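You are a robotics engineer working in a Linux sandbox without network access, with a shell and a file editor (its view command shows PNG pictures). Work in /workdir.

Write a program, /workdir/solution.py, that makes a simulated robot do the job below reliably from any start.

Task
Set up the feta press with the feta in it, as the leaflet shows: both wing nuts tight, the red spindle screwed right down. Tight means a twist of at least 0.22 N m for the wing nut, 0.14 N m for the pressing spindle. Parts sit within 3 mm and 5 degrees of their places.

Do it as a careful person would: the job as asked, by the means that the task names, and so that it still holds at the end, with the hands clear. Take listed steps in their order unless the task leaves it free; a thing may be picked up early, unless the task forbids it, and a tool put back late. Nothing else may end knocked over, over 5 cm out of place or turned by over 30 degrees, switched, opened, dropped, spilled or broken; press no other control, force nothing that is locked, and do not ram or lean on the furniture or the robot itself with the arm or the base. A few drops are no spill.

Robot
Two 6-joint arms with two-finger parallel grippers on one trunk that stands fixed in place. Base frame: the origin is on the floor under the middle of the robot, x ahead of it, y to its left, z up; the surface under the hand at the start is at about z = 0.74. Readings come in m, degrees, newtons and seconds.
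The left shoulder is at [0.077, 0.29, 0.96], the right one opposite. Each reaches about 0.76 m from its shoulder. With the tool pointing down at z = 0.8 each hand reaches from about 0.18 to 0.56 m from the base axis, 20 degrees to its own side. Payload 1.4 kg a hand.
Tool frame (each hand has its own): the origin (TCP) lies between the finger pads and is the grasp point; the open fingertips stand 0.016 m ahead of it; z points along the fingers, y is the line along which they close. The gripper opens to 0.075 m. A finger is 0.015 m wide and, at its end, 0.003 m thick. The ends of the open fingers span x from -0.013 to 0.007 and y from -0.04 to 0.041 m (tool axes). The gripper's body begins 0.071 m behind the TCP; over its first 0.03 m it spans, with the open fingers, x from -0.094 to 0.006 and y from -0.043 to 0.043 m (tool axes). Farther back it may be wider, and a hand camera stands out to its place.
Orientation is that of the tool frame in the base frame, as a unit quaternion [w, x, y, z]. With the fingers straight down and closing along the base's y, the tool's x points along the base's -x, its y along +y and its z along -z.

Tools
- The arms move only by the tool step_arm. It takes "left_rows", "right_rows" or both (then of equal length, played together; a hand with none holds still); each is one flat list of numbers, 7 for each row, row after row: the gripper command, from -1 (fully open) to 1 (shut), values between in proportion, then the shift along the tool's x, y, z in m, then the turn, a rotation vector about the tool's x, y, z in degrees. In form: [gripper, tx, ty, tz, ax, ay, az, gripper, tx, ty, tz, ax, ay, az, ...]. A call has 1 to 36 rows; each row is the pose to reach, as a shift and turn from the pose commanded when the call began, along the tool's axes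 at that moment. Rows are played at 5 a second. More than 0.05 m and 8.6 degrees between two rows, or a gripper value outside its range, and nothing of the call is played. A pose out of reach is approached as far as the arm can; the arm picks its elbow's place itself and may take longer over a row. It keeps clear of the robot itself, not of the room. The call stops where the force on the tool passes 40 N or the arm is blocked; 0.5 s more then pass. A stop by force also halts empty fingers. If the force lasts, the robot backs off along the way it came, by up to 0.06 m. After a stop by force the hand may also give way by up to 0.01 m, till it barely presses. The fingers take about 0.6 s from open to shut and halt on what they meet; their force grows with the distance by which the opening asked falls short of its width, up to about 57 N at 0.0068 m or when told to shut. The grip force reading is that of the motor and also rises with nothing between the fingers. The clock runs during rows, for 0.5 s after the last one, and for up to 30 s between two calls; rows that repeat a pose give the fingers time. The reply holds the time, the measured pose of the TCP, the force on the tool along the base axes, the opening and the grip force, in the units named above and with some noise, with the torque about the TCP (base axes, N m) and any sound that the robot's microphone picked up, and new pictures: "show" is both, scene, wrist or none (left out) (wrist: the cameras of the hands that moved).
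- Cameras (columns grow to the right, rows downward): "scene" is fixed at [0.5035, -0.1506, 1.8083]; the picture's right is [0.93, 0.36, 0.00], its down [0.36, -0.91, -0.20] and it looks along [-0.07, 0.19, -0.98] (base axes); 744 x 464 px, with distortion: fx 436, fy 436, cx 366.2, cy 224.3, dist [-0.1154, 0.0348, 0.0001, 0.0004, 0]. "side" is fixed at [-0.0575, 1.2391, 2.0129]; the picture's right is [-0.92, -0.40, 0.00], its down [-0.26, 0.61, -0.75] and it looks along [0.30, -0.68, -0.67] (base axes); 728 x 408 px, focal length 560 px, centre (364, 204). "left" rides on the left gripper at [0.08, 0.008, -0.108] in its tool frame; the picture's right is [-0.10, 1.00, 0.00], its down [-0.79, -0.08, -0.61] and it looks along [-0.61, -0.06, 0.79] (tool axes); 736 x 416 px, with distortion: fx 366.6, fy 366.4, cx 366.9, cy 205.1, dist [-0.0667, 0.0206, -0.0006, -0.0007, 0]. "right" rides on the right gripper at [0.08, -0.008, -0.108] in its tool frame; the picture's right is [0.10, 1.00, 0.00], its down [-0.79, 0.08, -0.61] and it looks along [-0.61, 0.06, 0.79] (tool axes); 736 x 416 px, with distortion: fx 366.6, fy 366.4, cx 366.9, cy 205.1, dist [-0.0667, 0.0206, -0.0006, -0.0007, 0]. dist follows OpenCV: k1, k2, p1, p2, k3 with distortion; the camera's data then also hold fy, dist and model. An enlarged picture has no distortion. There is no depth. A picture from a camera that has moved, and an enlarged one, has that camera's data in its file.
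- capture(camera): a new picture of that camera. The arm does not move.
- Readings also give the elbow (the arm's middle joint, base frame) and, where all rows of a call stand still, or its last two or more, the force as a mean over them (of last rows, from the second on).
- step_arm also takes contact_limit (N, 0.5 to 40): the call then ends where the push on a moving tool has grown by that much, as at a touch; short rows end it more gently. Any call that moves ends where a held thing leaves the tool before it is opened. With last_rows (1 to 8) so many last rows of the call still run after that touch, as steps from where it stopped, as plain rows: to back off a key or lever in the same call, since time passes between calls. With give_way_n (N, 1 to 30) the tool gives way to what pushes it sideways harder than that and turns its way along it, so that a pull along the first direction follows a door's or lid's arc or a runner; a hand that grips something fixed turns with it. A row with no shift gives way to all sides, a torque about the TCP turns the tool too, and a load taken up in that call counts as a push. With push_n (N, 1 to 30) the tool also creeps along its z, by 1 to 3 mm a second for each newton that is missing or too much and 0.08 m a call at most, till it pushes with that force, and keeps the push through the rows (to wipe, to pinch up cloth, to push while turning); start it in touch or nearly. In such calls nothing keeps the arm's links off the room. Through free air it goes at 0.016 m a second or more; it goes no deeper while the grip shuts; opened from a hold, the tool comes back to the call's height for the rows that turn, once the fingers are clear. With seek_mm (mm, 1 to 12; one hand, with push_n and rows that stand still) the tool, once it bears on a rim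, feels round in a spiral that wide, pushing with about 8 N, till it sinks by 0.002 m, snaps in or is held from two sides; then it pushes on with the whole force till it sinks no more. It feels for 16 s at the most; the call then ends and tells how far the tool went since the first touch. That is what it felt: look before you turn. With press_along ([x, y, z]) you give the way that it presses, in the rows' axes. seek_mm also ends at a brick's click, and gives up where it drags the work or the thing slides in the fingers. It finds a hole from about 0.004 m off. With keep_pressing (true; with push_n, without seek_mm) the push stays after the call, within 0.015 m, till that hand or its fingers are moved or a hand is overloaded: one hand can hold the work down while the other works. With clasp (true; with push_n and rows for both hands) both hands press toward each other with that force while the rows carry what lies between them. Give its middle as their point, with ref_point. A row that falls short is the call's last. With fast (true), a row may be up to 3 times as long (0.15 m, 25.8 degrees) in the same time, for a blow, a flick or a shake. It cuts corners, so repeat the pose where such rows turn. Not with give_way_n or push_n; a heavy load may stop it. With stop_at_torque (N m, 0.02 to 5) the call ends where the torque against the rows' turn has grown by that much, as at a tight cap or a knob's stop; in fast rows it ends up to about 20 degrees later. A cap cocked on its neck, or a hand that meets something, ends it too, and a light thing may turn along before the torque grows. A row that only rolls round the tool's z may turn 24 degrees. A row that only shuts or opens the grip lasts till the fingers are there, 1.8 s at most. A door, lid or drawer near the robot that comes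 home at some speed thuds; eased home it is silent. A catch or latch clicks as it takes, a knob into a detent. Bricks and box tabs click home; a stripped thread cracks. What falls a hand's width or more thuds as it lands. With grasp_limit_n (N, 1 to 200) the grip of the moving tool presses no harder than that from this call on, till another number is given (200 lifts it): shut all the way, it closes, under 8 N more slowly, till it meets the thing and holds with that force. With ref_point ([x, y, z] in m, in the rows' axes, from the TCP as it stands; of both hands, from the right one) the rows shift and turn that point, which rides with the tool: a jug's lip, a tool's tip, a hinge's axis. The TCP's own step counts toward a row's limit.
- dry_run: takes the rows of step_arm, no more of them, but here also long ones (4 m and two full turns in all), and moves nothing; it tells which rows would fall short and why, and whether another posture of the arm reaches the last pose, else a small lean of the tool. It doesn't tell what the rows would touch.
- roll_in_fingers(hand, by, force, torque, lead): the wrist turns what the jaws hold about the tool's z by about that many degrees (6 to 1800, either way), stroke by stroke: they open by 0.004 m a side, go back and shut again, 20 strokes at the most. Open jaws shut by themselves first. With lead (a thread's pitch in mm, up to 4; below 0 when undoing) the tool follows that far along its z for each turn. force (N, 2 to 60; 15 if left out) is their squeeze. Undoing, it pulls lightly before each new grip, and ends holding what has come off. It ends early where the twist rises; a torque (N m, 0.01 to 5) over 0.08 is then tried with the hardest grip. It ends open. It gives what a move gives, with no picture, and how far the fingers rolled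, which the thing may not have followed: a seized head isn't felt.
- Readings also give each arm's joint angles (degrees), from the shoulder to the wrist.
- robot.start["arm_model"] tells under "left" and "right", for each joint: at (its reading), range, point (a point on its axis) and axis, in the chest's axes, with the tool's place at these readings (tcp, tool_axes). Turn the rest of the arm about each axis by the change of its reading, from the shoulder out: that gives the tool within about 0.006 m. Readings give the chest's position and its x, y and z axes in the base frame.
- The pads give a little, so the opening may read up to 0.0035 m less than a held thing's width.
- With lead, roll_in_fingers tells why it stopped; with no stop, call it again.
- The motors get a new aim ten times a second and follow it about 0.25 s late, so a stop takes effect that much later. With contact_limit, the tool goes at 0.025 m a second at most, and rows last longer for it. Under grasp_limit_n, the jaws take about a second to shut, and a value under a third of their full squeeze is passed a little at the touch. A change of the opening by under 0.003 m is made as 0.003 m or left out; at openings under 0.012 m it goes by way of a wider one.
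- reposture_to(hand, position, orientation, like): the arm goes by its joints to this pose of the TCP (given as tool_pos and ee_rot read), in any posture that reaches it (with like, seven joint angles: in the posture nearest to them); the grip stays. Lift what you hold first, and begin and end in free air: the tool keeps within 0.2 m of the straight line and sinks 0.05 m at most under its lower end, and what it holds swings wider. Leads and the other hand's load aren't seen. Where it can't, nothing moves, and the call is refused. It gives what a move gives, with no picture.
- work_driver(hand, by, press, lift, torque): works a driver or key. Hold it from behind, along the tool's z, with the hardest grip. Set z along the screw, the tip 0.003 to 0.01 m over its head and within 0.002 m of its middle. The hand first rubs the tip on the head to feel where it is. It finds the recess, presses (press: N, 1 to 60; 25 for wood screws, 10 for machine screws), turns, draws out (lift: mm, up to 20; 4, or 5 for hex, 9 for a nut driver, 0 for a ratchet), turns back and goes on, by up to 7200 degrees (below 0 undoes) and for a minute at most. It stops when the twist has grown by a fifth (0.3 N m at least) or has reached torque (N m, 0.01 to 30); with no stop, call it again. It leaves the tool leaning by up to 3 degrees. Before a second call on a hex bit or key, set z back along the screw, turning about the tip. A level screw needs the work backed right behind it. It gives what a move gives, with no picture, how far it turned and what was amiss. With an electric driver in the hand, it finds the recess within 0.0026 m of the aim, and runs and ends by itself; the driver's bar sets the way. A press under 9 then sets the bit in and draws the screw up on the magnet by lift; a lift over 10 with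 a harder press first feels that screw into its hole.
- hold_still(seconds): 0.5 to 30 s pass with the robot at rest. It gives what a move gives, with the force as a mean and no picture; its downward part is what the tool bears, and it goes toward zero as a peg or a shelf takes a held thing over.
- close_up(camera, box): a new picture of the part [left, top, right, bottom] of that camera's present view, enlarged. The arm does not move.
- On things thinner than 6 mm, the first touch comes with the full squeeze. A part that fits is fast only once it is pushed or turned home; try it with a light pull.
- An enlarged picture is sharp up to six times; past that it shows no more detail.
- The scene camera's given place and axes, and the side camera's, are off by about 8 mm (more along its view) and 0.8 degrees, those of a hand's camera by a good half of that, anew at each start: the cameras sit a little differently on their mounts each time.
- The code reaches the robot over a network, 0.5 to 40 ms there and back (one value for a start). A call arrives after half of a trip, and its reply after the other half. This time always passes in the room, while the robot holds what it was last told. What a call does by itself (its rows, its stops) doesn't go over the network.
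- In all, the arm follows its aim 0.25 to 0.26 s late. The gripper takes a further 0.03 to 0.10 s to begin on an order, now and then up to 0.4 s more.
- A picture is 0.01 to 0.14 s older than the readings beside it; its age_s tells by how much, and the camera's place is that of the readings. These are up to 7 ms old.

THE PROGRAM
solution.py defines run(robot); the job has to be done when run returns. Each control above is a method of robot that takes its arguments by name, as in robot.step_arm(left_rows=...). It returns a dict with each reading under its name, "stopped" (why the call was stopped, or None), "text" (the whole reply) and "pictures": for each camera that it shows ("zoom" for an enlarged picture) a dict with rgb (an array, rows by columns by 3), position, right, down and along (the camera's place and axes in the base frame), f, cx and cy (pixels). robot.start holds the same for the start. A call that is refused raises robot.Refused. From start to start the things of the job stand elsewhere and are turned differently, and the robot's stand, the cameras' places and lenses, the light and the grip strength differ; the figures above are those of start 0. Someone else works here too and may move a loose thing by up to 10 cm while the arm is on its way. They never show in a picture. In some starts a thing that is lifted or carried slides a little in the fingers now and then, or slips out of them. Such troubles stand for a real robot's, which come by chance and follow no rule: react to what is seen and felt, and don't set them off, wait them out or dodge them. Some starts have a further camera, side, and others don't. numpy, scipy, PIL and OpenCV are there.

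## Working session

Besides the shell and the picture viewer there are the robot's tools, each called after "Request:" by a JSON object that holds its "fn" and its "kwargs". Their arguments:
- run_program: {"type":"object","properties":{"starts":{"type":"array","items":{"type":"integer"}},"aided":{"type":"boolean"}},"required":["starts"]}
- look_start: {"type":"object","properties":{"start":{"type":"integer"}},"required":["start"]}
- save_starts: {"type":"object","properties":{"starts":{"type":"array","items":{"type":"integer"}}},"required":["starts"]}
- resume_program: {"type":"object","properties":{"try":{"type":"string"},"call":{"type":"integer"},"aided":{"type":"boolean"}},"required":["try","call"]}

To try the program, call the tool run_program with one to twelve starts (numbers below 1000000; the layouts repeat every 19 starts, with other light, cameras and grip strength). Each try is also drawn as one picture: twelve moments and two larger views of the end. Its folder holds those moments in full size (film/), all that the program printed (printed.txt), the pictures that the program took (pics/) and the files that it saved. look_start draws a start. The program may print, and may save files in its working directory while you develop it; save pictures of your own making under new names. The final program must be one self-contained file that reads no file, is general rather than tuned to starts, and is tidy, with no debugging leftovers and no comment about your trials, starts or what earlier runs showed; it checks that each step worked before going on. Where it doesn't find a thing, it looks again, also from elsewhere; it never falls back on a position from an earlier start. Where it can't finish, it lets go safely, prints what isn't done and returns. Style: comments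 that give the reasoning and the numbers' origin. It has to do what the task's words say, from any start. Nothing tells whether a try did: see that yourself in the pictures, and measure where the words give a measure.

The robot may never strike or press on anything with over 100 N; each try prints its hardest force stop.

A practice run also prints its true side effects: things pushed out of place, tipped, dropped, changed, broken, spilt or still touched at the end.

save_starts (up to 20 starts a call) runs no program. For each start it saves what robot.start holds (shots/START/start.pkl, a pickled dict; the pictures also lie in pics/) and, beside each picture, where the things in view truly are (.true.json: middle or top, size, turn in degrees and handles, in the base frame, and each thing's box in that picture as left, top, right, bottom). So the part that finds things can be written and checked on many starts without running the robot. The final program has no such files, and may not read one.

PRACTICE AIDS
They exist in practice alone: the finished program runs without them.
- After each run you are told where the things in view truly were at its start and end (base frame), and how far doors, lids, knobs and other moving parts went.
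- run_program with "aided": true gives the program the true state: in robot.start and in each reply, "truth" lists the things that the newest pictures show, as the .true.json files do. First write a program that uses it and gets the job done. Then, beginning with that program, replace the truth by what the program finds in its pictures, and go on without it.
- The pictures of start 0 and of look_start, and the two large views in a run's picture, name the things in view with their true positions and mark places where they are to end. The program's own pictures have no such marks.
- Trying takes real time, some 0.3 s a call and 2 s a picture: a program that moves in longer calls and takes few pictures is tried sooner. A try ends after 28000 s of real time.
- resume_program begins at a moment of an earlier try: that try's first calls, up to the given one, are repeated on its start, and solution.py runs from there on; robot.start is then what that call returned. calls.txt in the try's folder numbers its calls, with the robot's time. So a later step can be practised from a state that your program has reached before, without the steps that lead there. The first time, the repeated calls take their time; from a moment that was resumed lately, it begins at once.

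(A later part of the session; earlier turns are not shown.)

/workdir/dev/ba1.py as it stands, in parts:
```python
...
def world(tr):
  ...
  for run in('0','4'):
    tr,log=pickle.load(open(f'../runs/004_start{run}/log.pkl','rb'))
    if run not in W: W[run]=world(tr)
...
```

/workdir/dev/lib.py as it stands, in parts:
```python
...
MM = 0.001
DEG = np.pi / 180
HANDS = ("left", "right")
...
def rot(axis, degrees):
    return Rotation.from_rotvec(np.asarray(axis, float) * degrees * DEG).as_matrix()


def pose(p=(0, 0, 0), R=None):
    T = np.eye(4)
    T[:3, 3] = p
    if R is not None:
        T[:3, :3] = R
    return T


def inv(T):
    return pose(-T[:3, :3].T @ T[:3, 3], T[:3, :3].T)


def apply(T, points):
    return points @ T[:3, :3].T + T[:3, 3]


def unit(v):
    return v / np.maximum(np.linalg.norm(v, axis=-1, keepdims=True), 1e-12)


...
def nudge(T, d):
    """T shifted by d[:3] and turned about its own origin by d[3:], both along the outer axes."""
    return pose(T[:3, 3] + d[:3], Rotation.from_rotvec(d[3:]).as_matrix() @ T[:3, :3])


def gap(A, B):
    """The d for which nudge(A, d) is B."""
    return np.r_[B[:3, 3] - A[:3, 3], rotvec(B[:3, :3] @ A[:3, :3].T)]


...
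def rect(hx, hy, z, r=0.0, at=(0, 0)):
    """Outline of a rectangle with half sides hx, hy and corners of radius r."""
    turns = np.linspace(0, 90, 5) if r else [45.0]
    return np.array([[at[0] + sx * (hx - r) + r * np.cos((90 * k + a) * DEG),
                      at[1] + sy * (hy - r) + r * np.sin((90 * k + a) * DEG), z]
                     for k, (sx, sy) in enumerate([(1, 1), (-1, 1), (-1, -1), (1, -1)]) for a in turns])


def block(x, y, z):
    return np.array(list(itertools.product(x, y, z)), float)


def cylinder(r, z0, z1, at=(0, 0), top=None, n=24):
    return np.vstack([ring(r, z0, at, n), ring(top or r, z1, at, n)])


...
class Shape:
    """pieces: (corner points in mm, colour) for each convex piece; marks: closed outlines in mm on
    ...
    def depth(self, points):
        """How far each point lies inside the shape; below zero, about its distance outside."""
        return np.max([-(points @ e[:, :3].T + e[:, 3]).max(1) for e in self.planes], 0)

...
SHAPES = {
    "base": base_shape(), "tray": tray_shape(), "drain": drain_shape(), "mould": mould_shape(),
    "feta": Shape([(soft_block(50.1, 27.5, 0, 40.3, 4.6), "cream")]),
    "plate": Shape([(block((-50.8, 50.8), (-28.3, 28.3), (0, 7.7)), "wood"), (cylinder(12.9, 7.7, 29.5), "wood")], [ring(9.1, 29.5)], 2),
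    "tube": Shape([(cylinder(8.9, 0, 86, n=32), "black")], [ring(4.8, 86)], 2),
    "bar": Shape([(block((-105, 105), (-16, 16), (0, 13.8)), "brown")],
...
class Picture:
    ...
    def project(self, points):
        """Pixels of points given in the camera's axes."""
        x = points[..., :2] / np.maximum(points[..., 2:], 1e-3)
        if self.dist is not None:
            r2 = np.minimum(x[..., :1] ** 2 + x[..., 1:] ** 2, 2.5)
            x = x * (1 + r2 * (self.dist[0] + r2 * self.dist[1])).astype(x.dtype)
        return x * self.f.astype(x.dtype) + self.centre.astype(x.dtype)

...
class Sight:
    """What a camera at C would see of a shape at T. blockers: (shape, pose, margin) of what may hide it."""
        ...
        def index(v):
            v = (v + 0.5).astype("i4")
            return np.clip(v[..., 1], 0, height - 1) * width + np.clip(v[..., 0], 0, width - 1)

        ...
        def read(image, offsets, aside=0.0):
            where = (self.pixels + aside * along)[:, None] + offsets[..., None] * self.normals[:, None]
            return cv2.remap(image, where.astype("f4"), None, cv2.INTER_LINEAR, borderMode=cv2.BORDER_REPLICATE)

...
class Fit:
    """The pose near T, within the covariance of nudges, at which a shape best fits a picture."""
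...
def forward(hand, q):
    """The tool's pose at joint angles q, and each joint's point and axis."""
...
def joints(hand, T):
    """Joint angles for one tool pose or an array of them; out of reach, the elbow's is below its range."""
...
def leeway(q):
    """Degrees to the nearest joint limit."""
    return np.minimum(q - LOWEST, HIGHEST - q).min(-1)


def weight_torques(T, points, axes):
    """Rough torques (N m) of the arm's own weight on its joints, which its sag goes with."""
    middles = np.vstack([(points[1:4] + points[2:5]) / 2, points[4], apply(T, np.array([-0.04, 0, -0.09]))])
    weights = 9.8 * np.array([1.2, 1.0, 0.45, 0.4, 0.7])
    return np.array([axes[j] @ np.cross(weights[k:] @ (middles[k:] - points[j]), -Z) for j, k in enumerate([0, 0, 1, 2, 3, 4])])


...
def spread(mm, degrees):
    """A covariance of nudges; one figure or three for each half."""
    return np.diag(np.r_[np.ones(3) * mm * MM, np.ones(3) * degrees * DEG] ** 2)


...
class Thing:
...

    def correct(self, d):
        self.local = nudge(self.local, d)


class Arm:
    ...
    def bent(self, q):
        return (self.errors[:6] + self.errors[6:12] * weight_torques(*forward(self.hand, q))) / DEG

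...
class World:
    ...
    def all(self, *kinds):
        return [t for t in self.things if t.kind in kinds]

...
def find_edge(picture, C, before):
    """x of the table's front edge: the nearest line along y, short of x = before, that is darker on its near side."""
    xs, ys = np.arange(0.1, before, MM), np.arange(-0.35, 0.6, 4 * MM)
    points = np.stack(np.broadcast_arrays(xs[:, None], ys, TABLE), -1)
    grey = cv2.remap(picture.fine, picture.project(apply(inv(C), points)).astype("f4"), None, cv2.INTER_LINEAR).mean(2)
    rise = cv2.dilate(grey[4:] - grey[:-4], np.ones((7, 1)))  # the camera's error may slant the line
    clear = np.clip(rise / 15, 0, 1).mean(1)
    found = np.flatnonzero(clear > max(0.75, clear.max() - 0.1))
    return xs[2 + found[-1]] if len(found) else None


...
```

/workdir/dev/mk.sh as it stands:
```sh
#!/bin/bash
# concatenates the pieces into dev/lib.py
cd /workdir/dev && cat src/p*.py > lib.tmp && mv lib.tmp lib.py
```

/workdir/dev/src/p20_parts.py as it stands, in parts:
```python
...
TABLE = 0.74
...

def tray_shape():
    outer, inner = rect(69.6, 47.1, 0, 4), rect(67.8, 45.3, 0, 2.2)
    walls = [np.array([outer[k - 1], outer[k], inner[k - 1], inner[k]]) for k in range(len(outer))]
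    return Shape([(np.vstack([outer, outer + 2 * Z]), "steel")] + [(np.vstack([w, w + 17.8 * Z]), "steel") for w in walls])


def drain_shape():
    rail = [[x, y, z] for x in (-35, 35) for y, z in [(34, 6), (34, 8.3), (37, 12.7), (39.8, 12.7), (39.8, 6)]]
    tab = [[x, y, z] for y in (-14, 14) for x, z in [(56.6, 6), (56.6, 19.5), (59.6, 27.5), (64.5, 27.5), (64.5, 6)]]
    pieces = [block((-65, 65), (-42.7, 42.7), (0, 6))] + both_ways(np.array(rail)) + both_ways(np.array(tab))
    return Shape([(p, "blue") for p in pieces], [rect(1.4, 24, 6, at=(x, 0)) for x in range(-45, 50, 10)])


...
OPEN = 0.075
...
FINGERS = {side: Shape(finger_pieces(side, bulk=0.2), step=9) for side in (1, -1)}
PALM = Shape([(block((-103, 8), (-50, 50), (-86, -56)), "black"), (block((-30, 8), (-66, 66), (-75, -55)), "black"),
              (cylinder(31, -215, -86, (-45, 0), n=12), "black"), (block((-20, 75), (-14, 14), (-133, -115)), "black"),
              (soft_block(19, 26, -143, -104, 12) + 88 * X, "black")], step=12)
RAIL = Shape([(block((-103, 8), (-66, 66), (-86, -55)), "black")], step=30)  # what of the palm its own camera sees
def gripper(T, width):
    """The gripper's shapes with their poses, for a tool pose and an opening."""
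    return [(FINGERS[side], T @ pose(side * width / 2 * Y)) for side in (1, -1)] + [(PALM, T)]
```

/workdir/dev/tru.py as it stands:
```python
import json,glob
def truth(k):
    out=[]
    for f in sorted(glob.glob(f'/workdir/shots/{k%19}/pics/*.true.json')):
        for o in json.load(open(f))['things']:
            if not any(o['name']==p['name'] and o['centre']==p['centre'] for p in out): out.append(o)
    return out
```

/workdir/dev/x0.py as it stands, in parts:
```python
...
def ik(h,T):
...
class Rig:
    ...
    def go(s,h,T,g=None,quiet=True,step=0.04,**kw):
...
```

View /workdir/pics/m.png

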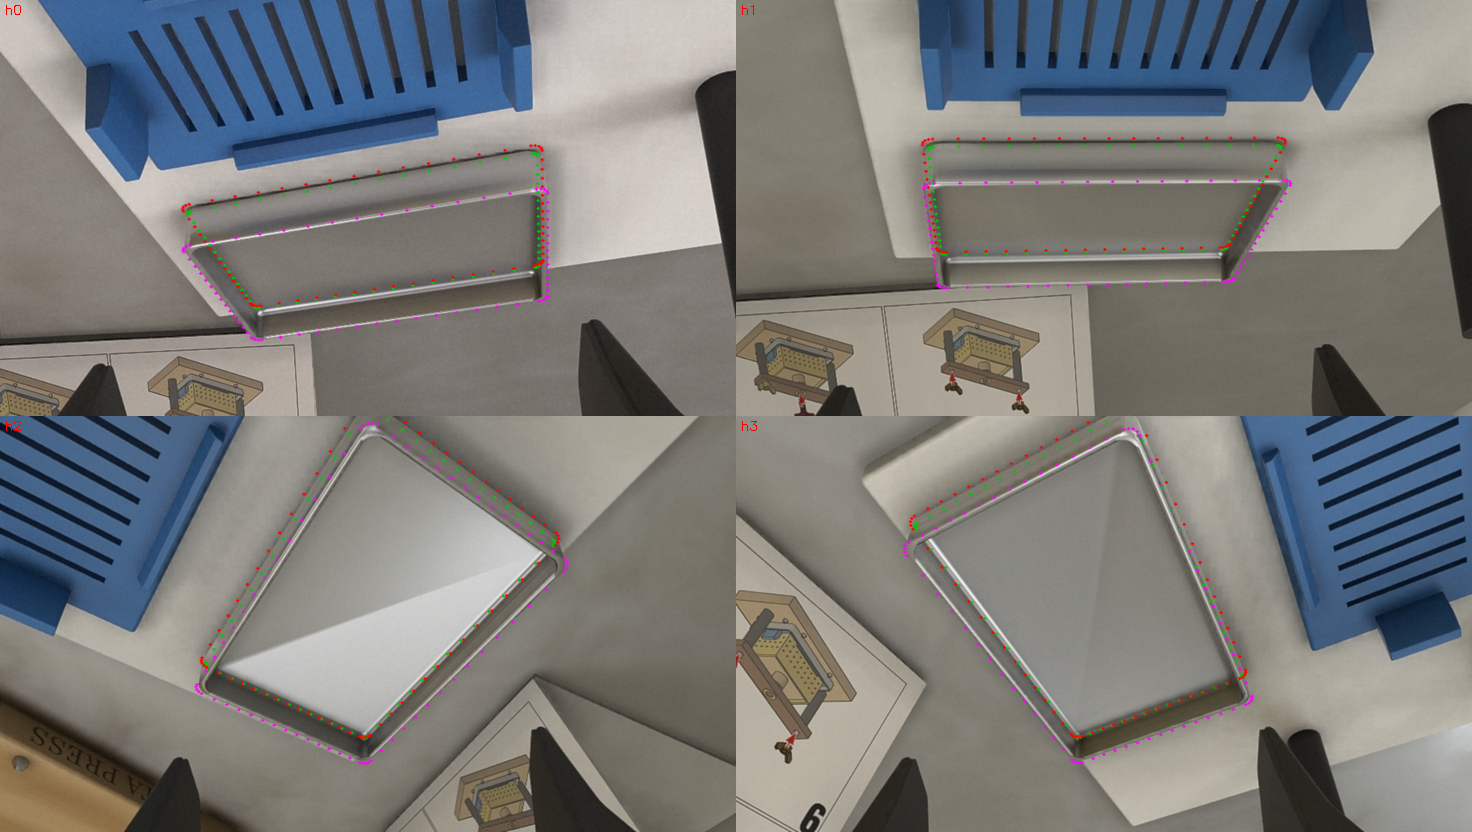

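```bash
cd /workdir/dev && cat > t_tray3.py <<'EOF'
from lib import *
import pickle
from ba1 import world
D,W,CAM=pickle.load(open('ba1.pkl','rb')); V=[]
for run in '04':
    tr,log=pickle.load(open(f'../runs/004_start{run}/log.pkl','rb')); T=[b[1] for b in W[run] if b[0]=='tray'][0]; key=None
    for j,l in enumerate(log):
        if l.get('full'): key=(run,j)
        if key not in CAM or l['cam'] not in HANDS: continue
        p=Picture(l['pic']); C=CAM[key]
        if p.f[0]/np.linalg.norm(C[:3,3]-T[:3,3])>900 and Sight(p,C,SHAPES['tray'],T).share>0.3: V.append((p,C,T))
ds=np.arange(-2,8,0.2); zs=np.arange(21,-3,-0.2); acc=np.zeros((2,len(zs),len(ds))); n=[0,0]
for p,C,T in V:
    gx,gy=cv2.Sobel(p.fine,-1,1,0,scale=1/8),cv2.Sobel(p.fine,-1,0,1,scale=1/8); g=np.sqrt((gx**2+gy**2).sum(2)); eye=apply(inv(T),C[:3,3])
    for a,h,L in[(X,70,40),(-X,70,40),(Y,47.5,60),(-Y,47.5,60)]:
        t=np.cross(Z,a); near=int(eye@a>h*MM); r=0
        for s in np.linspace(-L,L,15):
            P=((h-ds)[None,:,None]*a+zs[:,None,None]*Z+s*t)*MM
            r=r+cv2.remap(g,p.project(apply(inv(C)@T,P)).astype('f4'),None,1)/15
        acc[near]+=r**2/(r**2+40); n[near]+=1
print(len(V),n); im=np.hstack([acc[i]/n[i] for i in(0,1)]); print(im.max())
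im=cv2.applyColorMap(cv2.resize((im/im.max()*255).astype('u1'),None,fx=7,fy=7),cv2.COLORMAP_JET)
for i in(0,1):
    for d in range(-2,8,2): x=int((i*len(ds)+(d+2)/0.2+.5)*7); cv2.line(im,(x,0),(x,9999),(0,0,0)); cv2.putText(im,str(d),(x+2,12),0,.5,(255,255,255))
for z in range(-2,21,2): y=int(((21-z)/.2+.5)*7); cv2.line(im,(0,y),(9999,y),(0,0,0)); cv2.putText(im,str(z),(8,y-2),0,.5,(255,255,255))
cv2.imwrite('../pics/m.png',im)
EOF
python3 t_tray3.py
```

```text
31 [70, 54]
0.8193064849409792
```

View /workdir/pics/m.png

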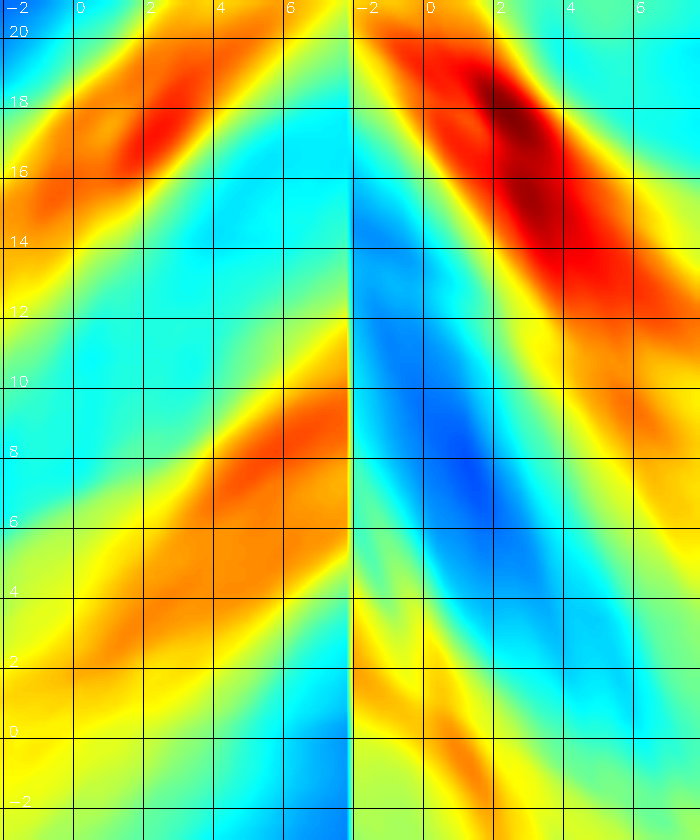

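```bash
cd /workdir/dev && python3 - <<'EOF'
p='/workdir/dev/src/p20_parts.py'; s=open(p).read()
a=s.index('def tray_shape'); b=s.index('def drain_shape')
s=s[:a]+'''def tray_shape():
    outer, inner = rect(69.7, 47.2, 0, 4.5), rect(67.6, 45.1, 0, 2.4)
    runs = [list(range(k, k + 5)) for k in range(0, 20, 5)] + [[k - 1, k] for k in range(0, 20, 5)]  # corners, then sides
    walls = [np.vstack([outer[run], inner[run]]) for run in runs]
    pieces = [np.vstack([outer, outer + 3 * Z])] + [np.vstack([w, w + 17.6 * Z]) for w in walls]
    return Shape([(p, "steel") for p in pieces], [rect(67, 44.5, 5.8, 2)])  # the floor's fillet gleams


'''+s[b:]
open(p,'w').write(s)
EOF
./mk.sh; cat > t_fit.py <<'EOF'
from lib import *
import pickle,time,sys
np.set_printoptions(suppress=True,linewidth=200,precision=2)
D,W,CAM=pickle.load(open('ba1.pkl','rb')); rng=np.random.default_rng(1); R={}
kinds=sys.argv[1].split(',') if len(sys.argv)>1 else 'base tray drain mould feta plate tube bar nut spindle'.split()
t0=time.time();nf=0
for run in '04':
    tr,log=pickle.load(open(f'../runs/004_start{run}/log.pkl','rb')); key=None; B=[b for b in W[run] if b[0] in SHAPES and b[0]!='holder']
    for j,l in enumerate(log):
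        if l.get('full'): key=(run,j); M=inv(l['tool'])@Picture(l['pic']).told if l['cam'] in HANDS else None
        if key not in CAM or l['cam'] not in HANDS: continue
        p=Picture(l['pic']); C=CAM[key]; G=[(RAIL if s is PALM else s,T,5*MM) for s,T in gripper(C@inv(M),0.075)]
        for b in B:
            if b[0] not in kinds or np.linalg.norm(C[:3,3]-b[1][:3,3])>0.36: continue
            bl=G+[(SHAPES[c[0]],c[1],0.7*MM) for c in B if c is not b]; sh=SHAPES[b[0]]
            if Sight(p,C,sh,b[1],bl).share<0.5: continue
            for name,cov in(('wide',spread(6,2.5)),('tight',spread(1.2,0.8))):
                if name=='wide' and not l.get('full'): continue
                f=Fit(p,C,sh,nudge(b[1],rng.multivariate_normal(np.zeros(6),cov)),cov,bl); nf+=1
                e=apply(f.T,sh.middle)-apply(b[1],sh.middle); v=unit(b[1][:3,3]-C[:3,3]); g=gap(b[1],f.T)[3:]
                if b[0]=='tube': g[2]=0
                R.setdefault((b[0],name,'full' if l.get('full') else 'zoom'),[]).append([np.linalg.norm(e-v*(e@v))/MM,abs(e@v)/MM,np.linalg.norm(g)/DEG,f.support,f.tint])
print((time.time()-t0)/nf)
for k in sorted(R):
    r=np.array(R[k]); print('%-22s'%' '.join(k),len(r),'lat,depth,ang med',np.median(r[:,:3],0),'max',r[:,:3].max(0),'sup',np.percentile(r[:,3],[0,10,50]),'tint',np.percentile(r[:,4],[0,50]))
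EOF
python3 t_fit.py
```

```text
0.05357020382753544
bar tight full         12 lat,depth,ang med [0.24 0.34 0.27] max [0.52 1.5  1.02] sup [0.71 0.72 0.75] tint [0.55 0.67]
bar tight zoom         4 lat,depth,ang med [0.32 0.34 0.19] max [0.4  2.35 1.17] sup [0.69 0.7  0.72] tint [0.53 0.62]
bar wide full          12 lat,depth,ang med [0.43 0.86 0.75] max [ 2.01 23.65 12.69] sup [0.71 0.72 0.75] tint [0.55 0.67]
base tight full        4 lat,depth,ang med [0.09 0.22 0.13] max [0.21 1.21 0.19] sup [0.74 0.75 0.81] tint [1. 1.]
base tight zoom        2 lat,depth,ang med [0.14 0.59 0.07] max [0.23 0.85 0.11] sup [0.76 0.77 0.8 ] tint [1. 1.]
base wide full         4 lat,depth,ang med [0.12 0.36 0.14] max [0.21 2.   0.33] sup [0.75 0.76 0.81] tint [1. 1.]
drain tight full       15 lat,depth,ang med [0.27 0.39 0.25] max [0.47 1.44 0.54] sup [0.78 0.79 0.81] tint [0.93 0.97]
drain tight zoom       9 lat,depth,ang med [0.19 0.42 0.13] max [0.26 0.84 0.28] sup [0.81 0.82 0.83] tint [0.88 0.98]
drain wide full        15 lat,depth,ang med [0.29 0.36 0.28] max [0.54 2.08 0.73] sup [0.78 0.79 0.81] tint [0.93 0.97]
feta tight full        16 lat,depth,ang med [0.3  0.41 0.58] max [0.52 1.84 1.18] sup [0.79 0.8  0.84] tint [0.79 0.99]
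feta tight zoom        7 lat,depth,ang med [0.13 0.83 0.34] max [0.32 1.28 1.9 ] sup [0.81 0.82 0.84] tint [0.76 0.95]
feta wide full         16 lat,depth,ang med [0.37 1.05 0.73] max [15.08  4.05  5.15] sup [0.59 0.76 0.84] tint [0.78 0.99]
mould tight full       17 lat,depth,ang med [0.16 0.35 0.16] max [0.31 0.67 0.45] sup [0.78 0.8  0.85] tint [0.97 1.  ]
mould tight zoom       9 lat,depth,ang med [0.04 0.35 0.07] max [0.11 0.69 0.1 ] sup [0.85 0.85 0.86] tint [0.97 1.  ]
mould wide full        17 lat,depth,ang med [0.13 0.3  0.18] max [0.34 0.9  0.5 ] sup [0.78 0.8  0.85] tint [0.97 0.99]
nut tight full         37 lat,depth,ang med [0.22 0.94 1.16] max [1.23 2.64 2.76] sup [0.63 0.67 0.72] tint [0.87 0.98]
nut tight zoom         19 lat,depth,ang med [0.03 0.54 0.38] max [0.38 1.36 2.21] sup [0.62 0.66 0.76] tint [0.82 0.97]
nut wide full          37 lat,depth,ang med [0.22 2.48 1.73] max [0.97 9.02 6.02] sup [0.66 0.69 0.74] tint [0.88 0.98]
plate tight full       16 lat,depth,ang med [0.16 1.22 0.44] max [1.34 3.74 1.1 ] sup [0.57 0.59 0.71] tint [0.76 0.89]
plate tight zoom       8 lat,depth,ang med [0.14 1.57 0.27] max [0.25 3.85 0.88] sup [0.67 0.69 0.75] tint [0.85 0.92]
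plate wide full        16 lat,depth,ang med [0.19 1.49 0.58] max [ 1.13 10.79  1.4 ] sup [0.58 0.61 0.72] tint [0.76 0.89]
spindle tight full     20 lat,depth,ang med [0.41 0.84 0.91] max [0.75 2.33 1.59] sup [0.61 0.66 0.71] tint [0.82 0.96]
spindle tight zoom     9 lat,depth,ang med [0.25 0.61 0.98] max [0.81 3.42 1.56] sup [0.5  0.53 0.61] tint [0.94 0.98]
spindle wide full      20 lat,depth,ang med [0.58 1.85 1.38] max [2.32 7.32 4.61] sup [0.6  0.67 0.72] tint [0.8  0.97]
tray tight full        4 lat,depth,ang med [1.2  2.67 0.71] max [1.71 4.12 1.78] sup [0.7  0.7  0.72] tint [0.94 1.  ]
tray tight zoom        3 lat,depth,ang med [0.17 2.15 0.26] max [0.65 2.72 0.96] sup [0.75 0.75 0.75] tint [0.94 0.99]
tray wide full         4 lat,depth,ang med [1.56 6.11 2.17] max [ 2.93 10.14  2.63] sup [0.71 0.71 0.75] tint [0.94 1.  ]
tube tight full        24 lat,depth,ang med [0.13 0.83 0.19] max [0.74 1.8  1.06] sup [0.81 0.82 0.84] tint [0.92 0.98]
tube tight zoom        11 lat,depth,ang med [0.1  0.97 0.27] max [0.34 2.12 0.58] sup [0.78 0.79 0.81] tint [0.94 0.99]
tube wide full         24 lat,depth,ang med [0.2  1.36 0.21] max [ 1.35 13.15  3.12] sup [0.81 0.82 0.84] tint [0.93 0.99]
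```

```bash
cd /workdir/dev
python3 - <<'EOF'
from lib import *
import pickle
from scipy.optimize import least_squares
cams=pickle.load(open('col0.pkl','rb'))[1]
P={k:Picture(pickle.load(open(f'../runs/007_start{k}/survey.pkl','rb'))['scene']) for k in(0,2,5,7,14,17)}
for name,obs in dict(FL={0:(325,40),14:(214,134),17:(383,97),7:(327,331),2:(418,77),5:(362,77)},FR={0:(178,372),17:(213,332),7:(589,156),2:(136,309),5:(147,340)},BL={14:(120,181),7:(375,412)},BR={0:(76,330),2:(80,241),7:(640,222)}).items():
    r=least_squares(lambda p:np.concatenate([P[k].project(apply(inv(cams[k]),p))-u for k,u in obs.items()]),[0.1,0,0.9]); print(name,r.x.round(3),np.abs(r.fun).max().round(1))
EOF
```

```text
FL [0.162 0.433 0.85 ] 2.9
FR [ 0.168 -0.421  0.852] 7.9
BL [-0.075  0.437  0.847] 0.8
BR [-0.076 -0.44   0.84 ] 5.8
```

```bash
cd /workdir/dev && df -h /workdir | tail -1 && head -20 ../runs/007_start0/calls.txt && ls ../runs/007_start0 ../runs/007_start0/pics | head -30 && python3 - <<'EOF'
p='/workdir/dev/src/p20_parts.py'; s=open(p).read()
s=s.replace("+ 88 * X, \"black\")], step=12)","+ 88 * X, \"black\")], step=16)")
open(p,'w').write(s)
p='/workdir/dev/src/p50_survey.py'; s=open(p).read()
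s=s.replace("return xs[2 + found[-1]] if len(found) else None","return xs[found[-1]] - 3 * MM if len(found) else None")
open(p,'w').write(s)
EOF
cat > src/p60_plan.py <<'EOF'


# --------------------------------------------------------------------------------------
# Room for the gripper: a map of heights, widened by three margins
# --------------------------------------------------------------------------------------
MARGINS = np.array([1.5, 4.5, 9]) * MM  # for fingertips, fingers and everything farther back
PROBES = np.vstack([FINGERS[1].cloud, FINGERS[-1].cloud, PALM.cloud]).astype("f4")
PROBE_SIDE = np.repeat([1, -1, 0], [len(FINGERS[1].cloud), len(FINGERS[-1].cloud), len(PALM.cloud)]).astype("f4")
PROBE_LEVEL = np.digitize(-PROBES[:, 2], [5 * MM, 35 * MM])
# The robot's own shoulder beam, arm bases and mast.
TRUNK = Shape([(block((-76, 168), (-440, 440), (810, 852)), "black"), (cylinder(50, 850, 1500), "black")] +
              [(cylinder(65, 850, 1000, (60, y)), "black") for y in (-300, 300)], step=200)


class Relief:
    CORNER, CELL, CELLS = np.array([-0.05, -0.7]), 1.5 * MM, (700, 1000)

    def __init__(self, world, without=()):
        self.height = np.full(self.CELLS, TABLE, "f4")
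        self.add(TRUNK, np.eye(4))
        for thing in world.things:
            if thing not in without and not isinstance(thing.parent, Arm):
                self.add(thing.shape, thing.T)
        discs = [cv2.getStructuringElement(cv2.MORPH_ELLIPSE, (2 * round(m / self.CELL) + 1,) * 2) for m in MARGINS]
        self.widened = np.array([cv2.dilate(self.height, disc) + m for disc, m in zip(discs, MARGINS)], "f4")

    def add(self, shape, T):
        for corners, planes in zip(shape.corners, shape.planes):
            corners, normals = apply(T, corners), planes[:, :3] @ T[:3, :3].T
            cells = (corners[:, :2] - self.CORNER) / self.CELL
            low, high = np.clip([cells.min(0), cells.max(0) + 2], 0, self.CELLS).astype(int)
            if (high > low).all():
                inside = np.zeros(high - low, "u1")
                cv2.fillConvexPoly(inside, cv2.convexHull(np.round((cells - low)[:, ::-1] * 16).astype("i4")), 1, shift=4)
                x, y = (self.CORNER[k] + self.CELL * np.arange(low[k], high[k]) for k in (0, 1))
                top = np.full(high - low, corners[:, 2].max())
                for n, d in zip(normals, planes[:, 3] - normals @ T[:3, 3]):
                    if n[2] > 0.3:
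                        top = np.minimum(top, -(d + n[0] * x[:, None] + n[1] * y) / n[2])
                part = self.height[low[0]:high[0], low[1]:high[1]]
                part[:] = np.where(inside, np.maximum(part, top), part)

    def cells(self, points):
        at = np.clip(((points[..., :2] - self.CORNER.astype("f4")) / self.CELL + 0.5).astype("i4"), 0, np.array(self.CELLS, "i4") - 1)
        return at[..., 0] * self.CELLS[1] + at[..., 1]

    def lack(self, points, level):
        """How far the points (last axis but one) would have to rise to be clear; below zero they are."""
        return (self.widened.take(self.cells(points) + level * self.height.size) - points[..., 2]).max(-1)

    def gripper_lack(self, tools, widths):
        tools = tools.astype("f4")
        points = PROBES @ tools[:, :3, :3].transpose(0, 2, 1) + tools[:, None, :3, 3]
        points += (np.reshape(widths, (-1, 1)).astype("f4") / 2 * PROBE_SIDE)[..., None] * tools[:, None, :3, 1]
        return self.lack(points, PROBE_LEVEL)


# --------------------------------------------------------------------------------------
# Grasps
# --------------------------------------------------------------------------------------
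def around(step=15):
    return [rot(Z, a) @ X for a in range(0, 180, step)]


# For each kind: middle of the pinch (mm), closing axis, width (mm), how far the tips go past it (mm), cost.
PINCHES = {
    "base": [((x, 0, 45), axis, 8, 6, 0) for x in (-88, 88) for axis in around()],
    "tray": [((x, y, 12), Y, 2.6, 6, abs(x) / 50) for x in (-22, 0, 22) for y in (-46, 46)] +
            [((x, y, 12), X, 2.6, 6, 0.6 + abs(y) / 50) for x in (-68.6, 68.6) for y in (-24, 0, 24)],
    "drain": [((x, y, z), X, 7.9, 6, abs(y) / 20 + (z > 18) * 0.4) for x in (-60.5, 60.5) for y in (-5, 0, 5) for z in (17, 21)],
    "mould": [((0, 0, 44), Y, 66, 8, 0)] + [((0, y, 46), Y, 3.5, 8, 0.4) for y in (-31.2, 31.2)] +
             [((x, y, 46), X, 3.5, 8, 0.8 + abs(y) / 50) for x in (-53.7, 53.7) for y in (-14, 0, 14)],
    "feta": [((0, 0, 33), Y, 55, 5, 0)],
    "plate": [((0, 0, 23), axis, 25.8, 6, 0) for axis in around()],
    "tube": [((0, 0, 75), axis, 17.8, 7, 0) for axis in around()],
    # Squeezed from edge to edge, up to about its diagonal, the bar can be reached by a leaning tool.
    "bar": [((x, 0, 7), rot(X, a) @ Y, 32 * np.cos(a * DEG) + 13.8 * np.sin(abs(a) * DEG), 7, abs(x) / 40 + abs(a) / 24)
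            for x in (-15, 0, 15) for a in (-32, -24, -12, 0, 12, 24, 32)],
    "nut": [((0, 0, 16.5), X, 41.6, 5, 0.2), ((0, 0, 8), Y, 17, 5, 0)],
    "spindle": [((0, 0, 56), axis, 42.3, 7, 0) for axis in around(60) @ rot(Z, 30)] +
               [((0, 0, 56), axis, 47, 7, 0.4) for axis in around(60)] + [((0, 0, 31), axis, 10.8, 7, 0.3) for axis in around(30)],
}
SQUEEZE = {"feta": 5, "base": 20}  # N; the feta would keep a dent from about 7 N on
WIDE, NARROW = 14 * MM, 7 * MM  # by how much the jaws stand open beyond the pinch
BACK_OFF = 40 * MM


class Grasps:
    """Tool poses in a thing's frame: each pinch from all sides, either way round."""

    def __init__(self, kind):
        rows = []
        for at, axis, width, past, cost in PINCHES[kind]:
            for y, lean in itertools.product((axis, -np.asarray(axis)), np.arange(-105, 106, 7.5 if kind == "nut" else 15)):
                z = rot(y, lean) @ unit(-Z + y * y[2])
                rows.append((pose(np.array(at) * MM + (past - 16) * MM * z, np.c_[np.cross(y, z), y, z]), width * MM, cost))
        self.T, self.width, self.cost = (np.array(column) for column in zip(*rows))
        self.shape, self.known = SHAPES[kind], {}

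    def fits(self, k, opening):
        """Whether the gripper, open that much, keeps off the thing itself."""
        if (k, opening) not in self.known:
            self.known[k, opening] = all(part.depth(apply(inv(T), self.shape.cloud)).max() < -(5 if part is PALM else 1) * MM
                                         for part, T in gripper(self.T[k], opening))
        return self.known[k, opening]


def opened(width, by):
    """Under 12 mm the jaws would go by way of a wider opening."""
    return np.clip(width + by, 12.5 * MM, OPEN)


def moved(tools, up=0.0, back=0.0):
    tools = tools.copy()
    tools[..., :3, 3] -= back * tools[..., :3, 2]
    tools[..., 2, 3] += up
    return tools


def strain(arm, tools, rise):
    """The cost of working at these tool poses, of backing off from them and of rising by rise."""
    room = np.min([leeway(arm.aims(T)) for T in (tools, moved(tools, up=rise), moved(tools, back=BACK_OFF))], 0)
    lean = np.arccos(np.clip(-tools[..., 2, 2], -1, 1)) / DEG
    return np.where(room > 0, np.maximum(1 - room / 12, 0) ** 2 * 1.5 + (lean / 50) ** 2, np.inf)


def take_costs(arm, relief, grasps, T, rise):
    """For each grasp of a thing at T: its cost, and the opening to come with."""
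    tools = T @ grasps.T
    costs, openings = strain(arm, tools, rise), opened(grasps.width, WIDE)
    for by, extra in [(WIDE, 0.7), (NARROW, np.inf)]:
        k = np.flatnonzero(np.isfinite(costs)) if by == WIDE else k
        openings[k] = opened(grasps.width[k], by)
        k = k[np.max([relief.gripper_lack(moved(tools[k], back=b), openings[k]) for b in (0, BACK_OFF / 2, BACK_OFF)], 0) > 0]
        costs[k] += extra
    return costs, openings


def put_costs(arm, relief, grasps, T, rise, most, among):
    """For each grasp of a thing that is to rest at T: its cost, and how far above T the fingers let go."""
    tools = T @ grasps.T
    costs, drops = np.where(among, strain(arm, tools, rise), np.inf), np.zeros(len(tools))
    k = np.flatnonzero(np.isfinite(costs))
    openings = opened(grasps.width[k], NARROW)
    drops[k] = np.max([relief.gripper_lack(moved(tools[k], back=b), openings) for b in (0, BACK_OFF / 2, BACK_OFF)], 0).clip(0)
    return np.where(drops <= most, costs + drops / 0.02, np.inf), drops
EOF
python3 - <<'EOF'
p='/workdir/dev/src/p40_world.py'; s=open(p).read()
s=s.replace('''    def correct(self, d):
        self.errors = self.errors + d''','''    def aims(self, tools):
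        """The same to a degree, for many poses at once."""
        return joints(self.hand, tools - np.pad(self.errors[12:15, None], ((0, 1), (3, 0)))) - self.bent(np.array([0, 30, 70, 65, 0, 0]))

    def correct(self, d):
        self.errors = self.errors + d''')
open(p,'w').write(s)
EOF
./mk.sh; python3 - <<'EOF'
from lib import *
print(len(PROBES),np.bincount(PROBE_LEVEL),{k:len(Grasps(k).T) for k in PINCHES},{k:len(s.cloud) for k,s in SHAPES.items()})
q=np.array([20,30,70,50,25,60.]); print(joints('left',forward('left',q)[0]))
import x0; print(x0.ik('left',forward('left',q)[0]))
T,p,a=forward('left',q)
for j in range(6):
    g=gap(T,forward('left',q+1e-3*np.eye(6)[j])[0])/1e-3/DEG; print(np.abs(g-np.r_[np.cross(a[j],T[:3,3]-p[j]),a[j]]).max().round(5),end=' ')
print(weight_torques(T,p,a))
EOF
```

```text
/dev/vda        252G  2.2G   79G   3% /
1 3.4 s step_arm
2 6.9 s step_arm
3 6.9 s capture
4 7.0 s close_up
5 7.0 s close_up
6 7.0 s close_up
7 7.1 s close_up
8 7.1 s close_up
9 7.2 s close_up
10 7.2 s close_up
11 7.2 s close_up
12 10.8 s step_arm
13 10.8 s close_up
14 13.2 s step_arm
15 13.2 s close_up
16 16.1 s step_arm
17 16.2 s close_up
18 20.5 s step_arm
19 24.1 s step_arm
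20 24.1 s close_up
../runs/007_start0:
calls.txt
film
film.png
pics
printed.txt
solution.py
survey.pkl

../runs/007_start0/pics:
000_left.json
000_left.png
000_right.json
000_right.png
000_scene.json
000_scene.png
000_side.json
000_side.png
004_scene.json
004_scene.png
005_zoom.json
005_zoom.png
006_zoom.json
006_zoom.png
007_zoom.json
007_zoom.png
008_zoom.json
008_zoom.png
009_zoom.json
009_zoom.png
360 [ 14  50 296] {'base': 720, 'tray': 360, 'drain': 360, 'mould': 270, 'feta': 30, 'plate': 360, 'tube': 360, 'bar': 630, 'nut': 116, 'spindle': 360} {'base': 5197, 'tray': 1601, 'drain': 1513, 'mould': 1666, 'feta': 1154, 'plate': 1256, 'tube': 535, 'bar': 1536, 'nut': 253, 'spindle': 862, 'holder': 301, 'green board': 1342, 'white board': 1342, 'leaflet': 1626, 'cradle': 169, 'peg': 42}
[20. 30. 70. 50. 25. 60.]
[20. 30. 70. 50. 25. 60.]
0.0 0.0 0.0 0.0 0.0 0.0 [ 0.          9.82941791  5.75457791  0.69878602 -0.21212287 -0.01817112]
```

```bash
cd /workdir; ls dev dev/src runs; cat dev/mk.sh; wc dev/src/*; cat solution.py
```

```text
dev:
__pycache__
ba0.py
ba1.pkl
ba1.py
col0.pkl
col0.py
err0.py
err1.py
err2.py
err3.py
fin0.pkl
fin0.py
lay0.py
lib.py
lib0.py
mk.sh
mod0.py
mont.py
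src
t_fit.py
t_scan.py
t_tray.py
t_tray2.py
t_tray3.py
tru.py
x0.py

dev/src:
p00_head.py
p10_shape.py
p20_parts.py
p30_picture.py
p40_world.py
p50_survey.py
p60_plan.py

runs:
001_start0
003_start0
004_start0
004_start4
005_start0
006_start0
007_start0
007_start12
007_start14
007_start17
007_start18
007_start2
007_start5
007_start7
#!/bin/bash
# concatenates the pieces into dev/lib.py
cd /workdir/dev && cat src/p*.py > lib.tmp && mv lib.tmp lib.py
   78   237  1807 dev/src/p00_head.py
  131   949  6722 dev/src/p10_shape.py
   94   786  5399 dev/src/p20_parts.py
  232  1661 13298 dev/src/p30_picture.py
  246  1598 12102 dev/src/p40_world.py
   95   758  5970 dev/src/p50_survey.py
  146  1148  8156 dev/src/p60_plan.py
 1022  7137 53454 total
import sys; sys.path.insert(0,'/workdir/dev')
from x0 import *
def run(robot):
    R=Rig(robot); out=dict(start=robot.start,zoom=[],hand=[])
    for h,s in(('left',1),('right',-1)):
        T=mk([0.10,s*0.55,1.0],rot('z',s*80)@DOWN)
        R.go(h,T)
    r=robot.capture(camera='scene'); p=out['scene']=r['pictures']['scene']; out['truth']=r['truth']
    uv=np.array([pix(p,[x,y,0.76]) for x in np.linspace(0.2,0.74,10) for y in np.linspace(-0.47,0.68,20)])
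    lo=np.maximum(uv.min(0),0).astype(int); hi=np.minimum(uv.max(0),[744,464]).astype(int)
    w,hh=248,154
    for u in np.linspace(lo[0],max(hi[0]-w,lo[0]),int(np.ceil((hi[0]-lo[0])/(w-20)))):
        for v in np.linspace(lo[1],max(hi[1]-hh,lo[1]),int(np.ceil((hi[1]-lo[1])/(hh-14)))):
            if ((uv>[u,v])&(uv<[u+w,v+hh])).all(1).any():
                z=robot.close_up(camera='scene',box=[int(u),int(v),int(u)+w,int(v)+hh]); out['zoom'].append(z['pictures']['zoom'])
    for h,s in(('left',1),('right',-1)):
        for g,p,yaw in[(-1,[0.30,0.3*s,0.98],-20*s),(0,[0.33,0.2*s,0.95],30*s),(1,[0.33,0.1*s,0.95],-50*s)]:
            r=R.go(h,mk(p,rot('z',yaw)@DOWN),g,show='wrist'); z=robot.close_up(camera=h,box=[200,90,540,282])
            out['hand'].append(dict(h=h,pic=r['pictures'][h],zoom=z['pictures']['zoom'],tool=pose(r,h),w=r[h+'_gripper_width']))
        R.go(h,mk([0.10,s*0.55,1.0],rot('z',s*80)@DOWN))
    pickle.dump(out,open('survey.pkl','wb'))
```

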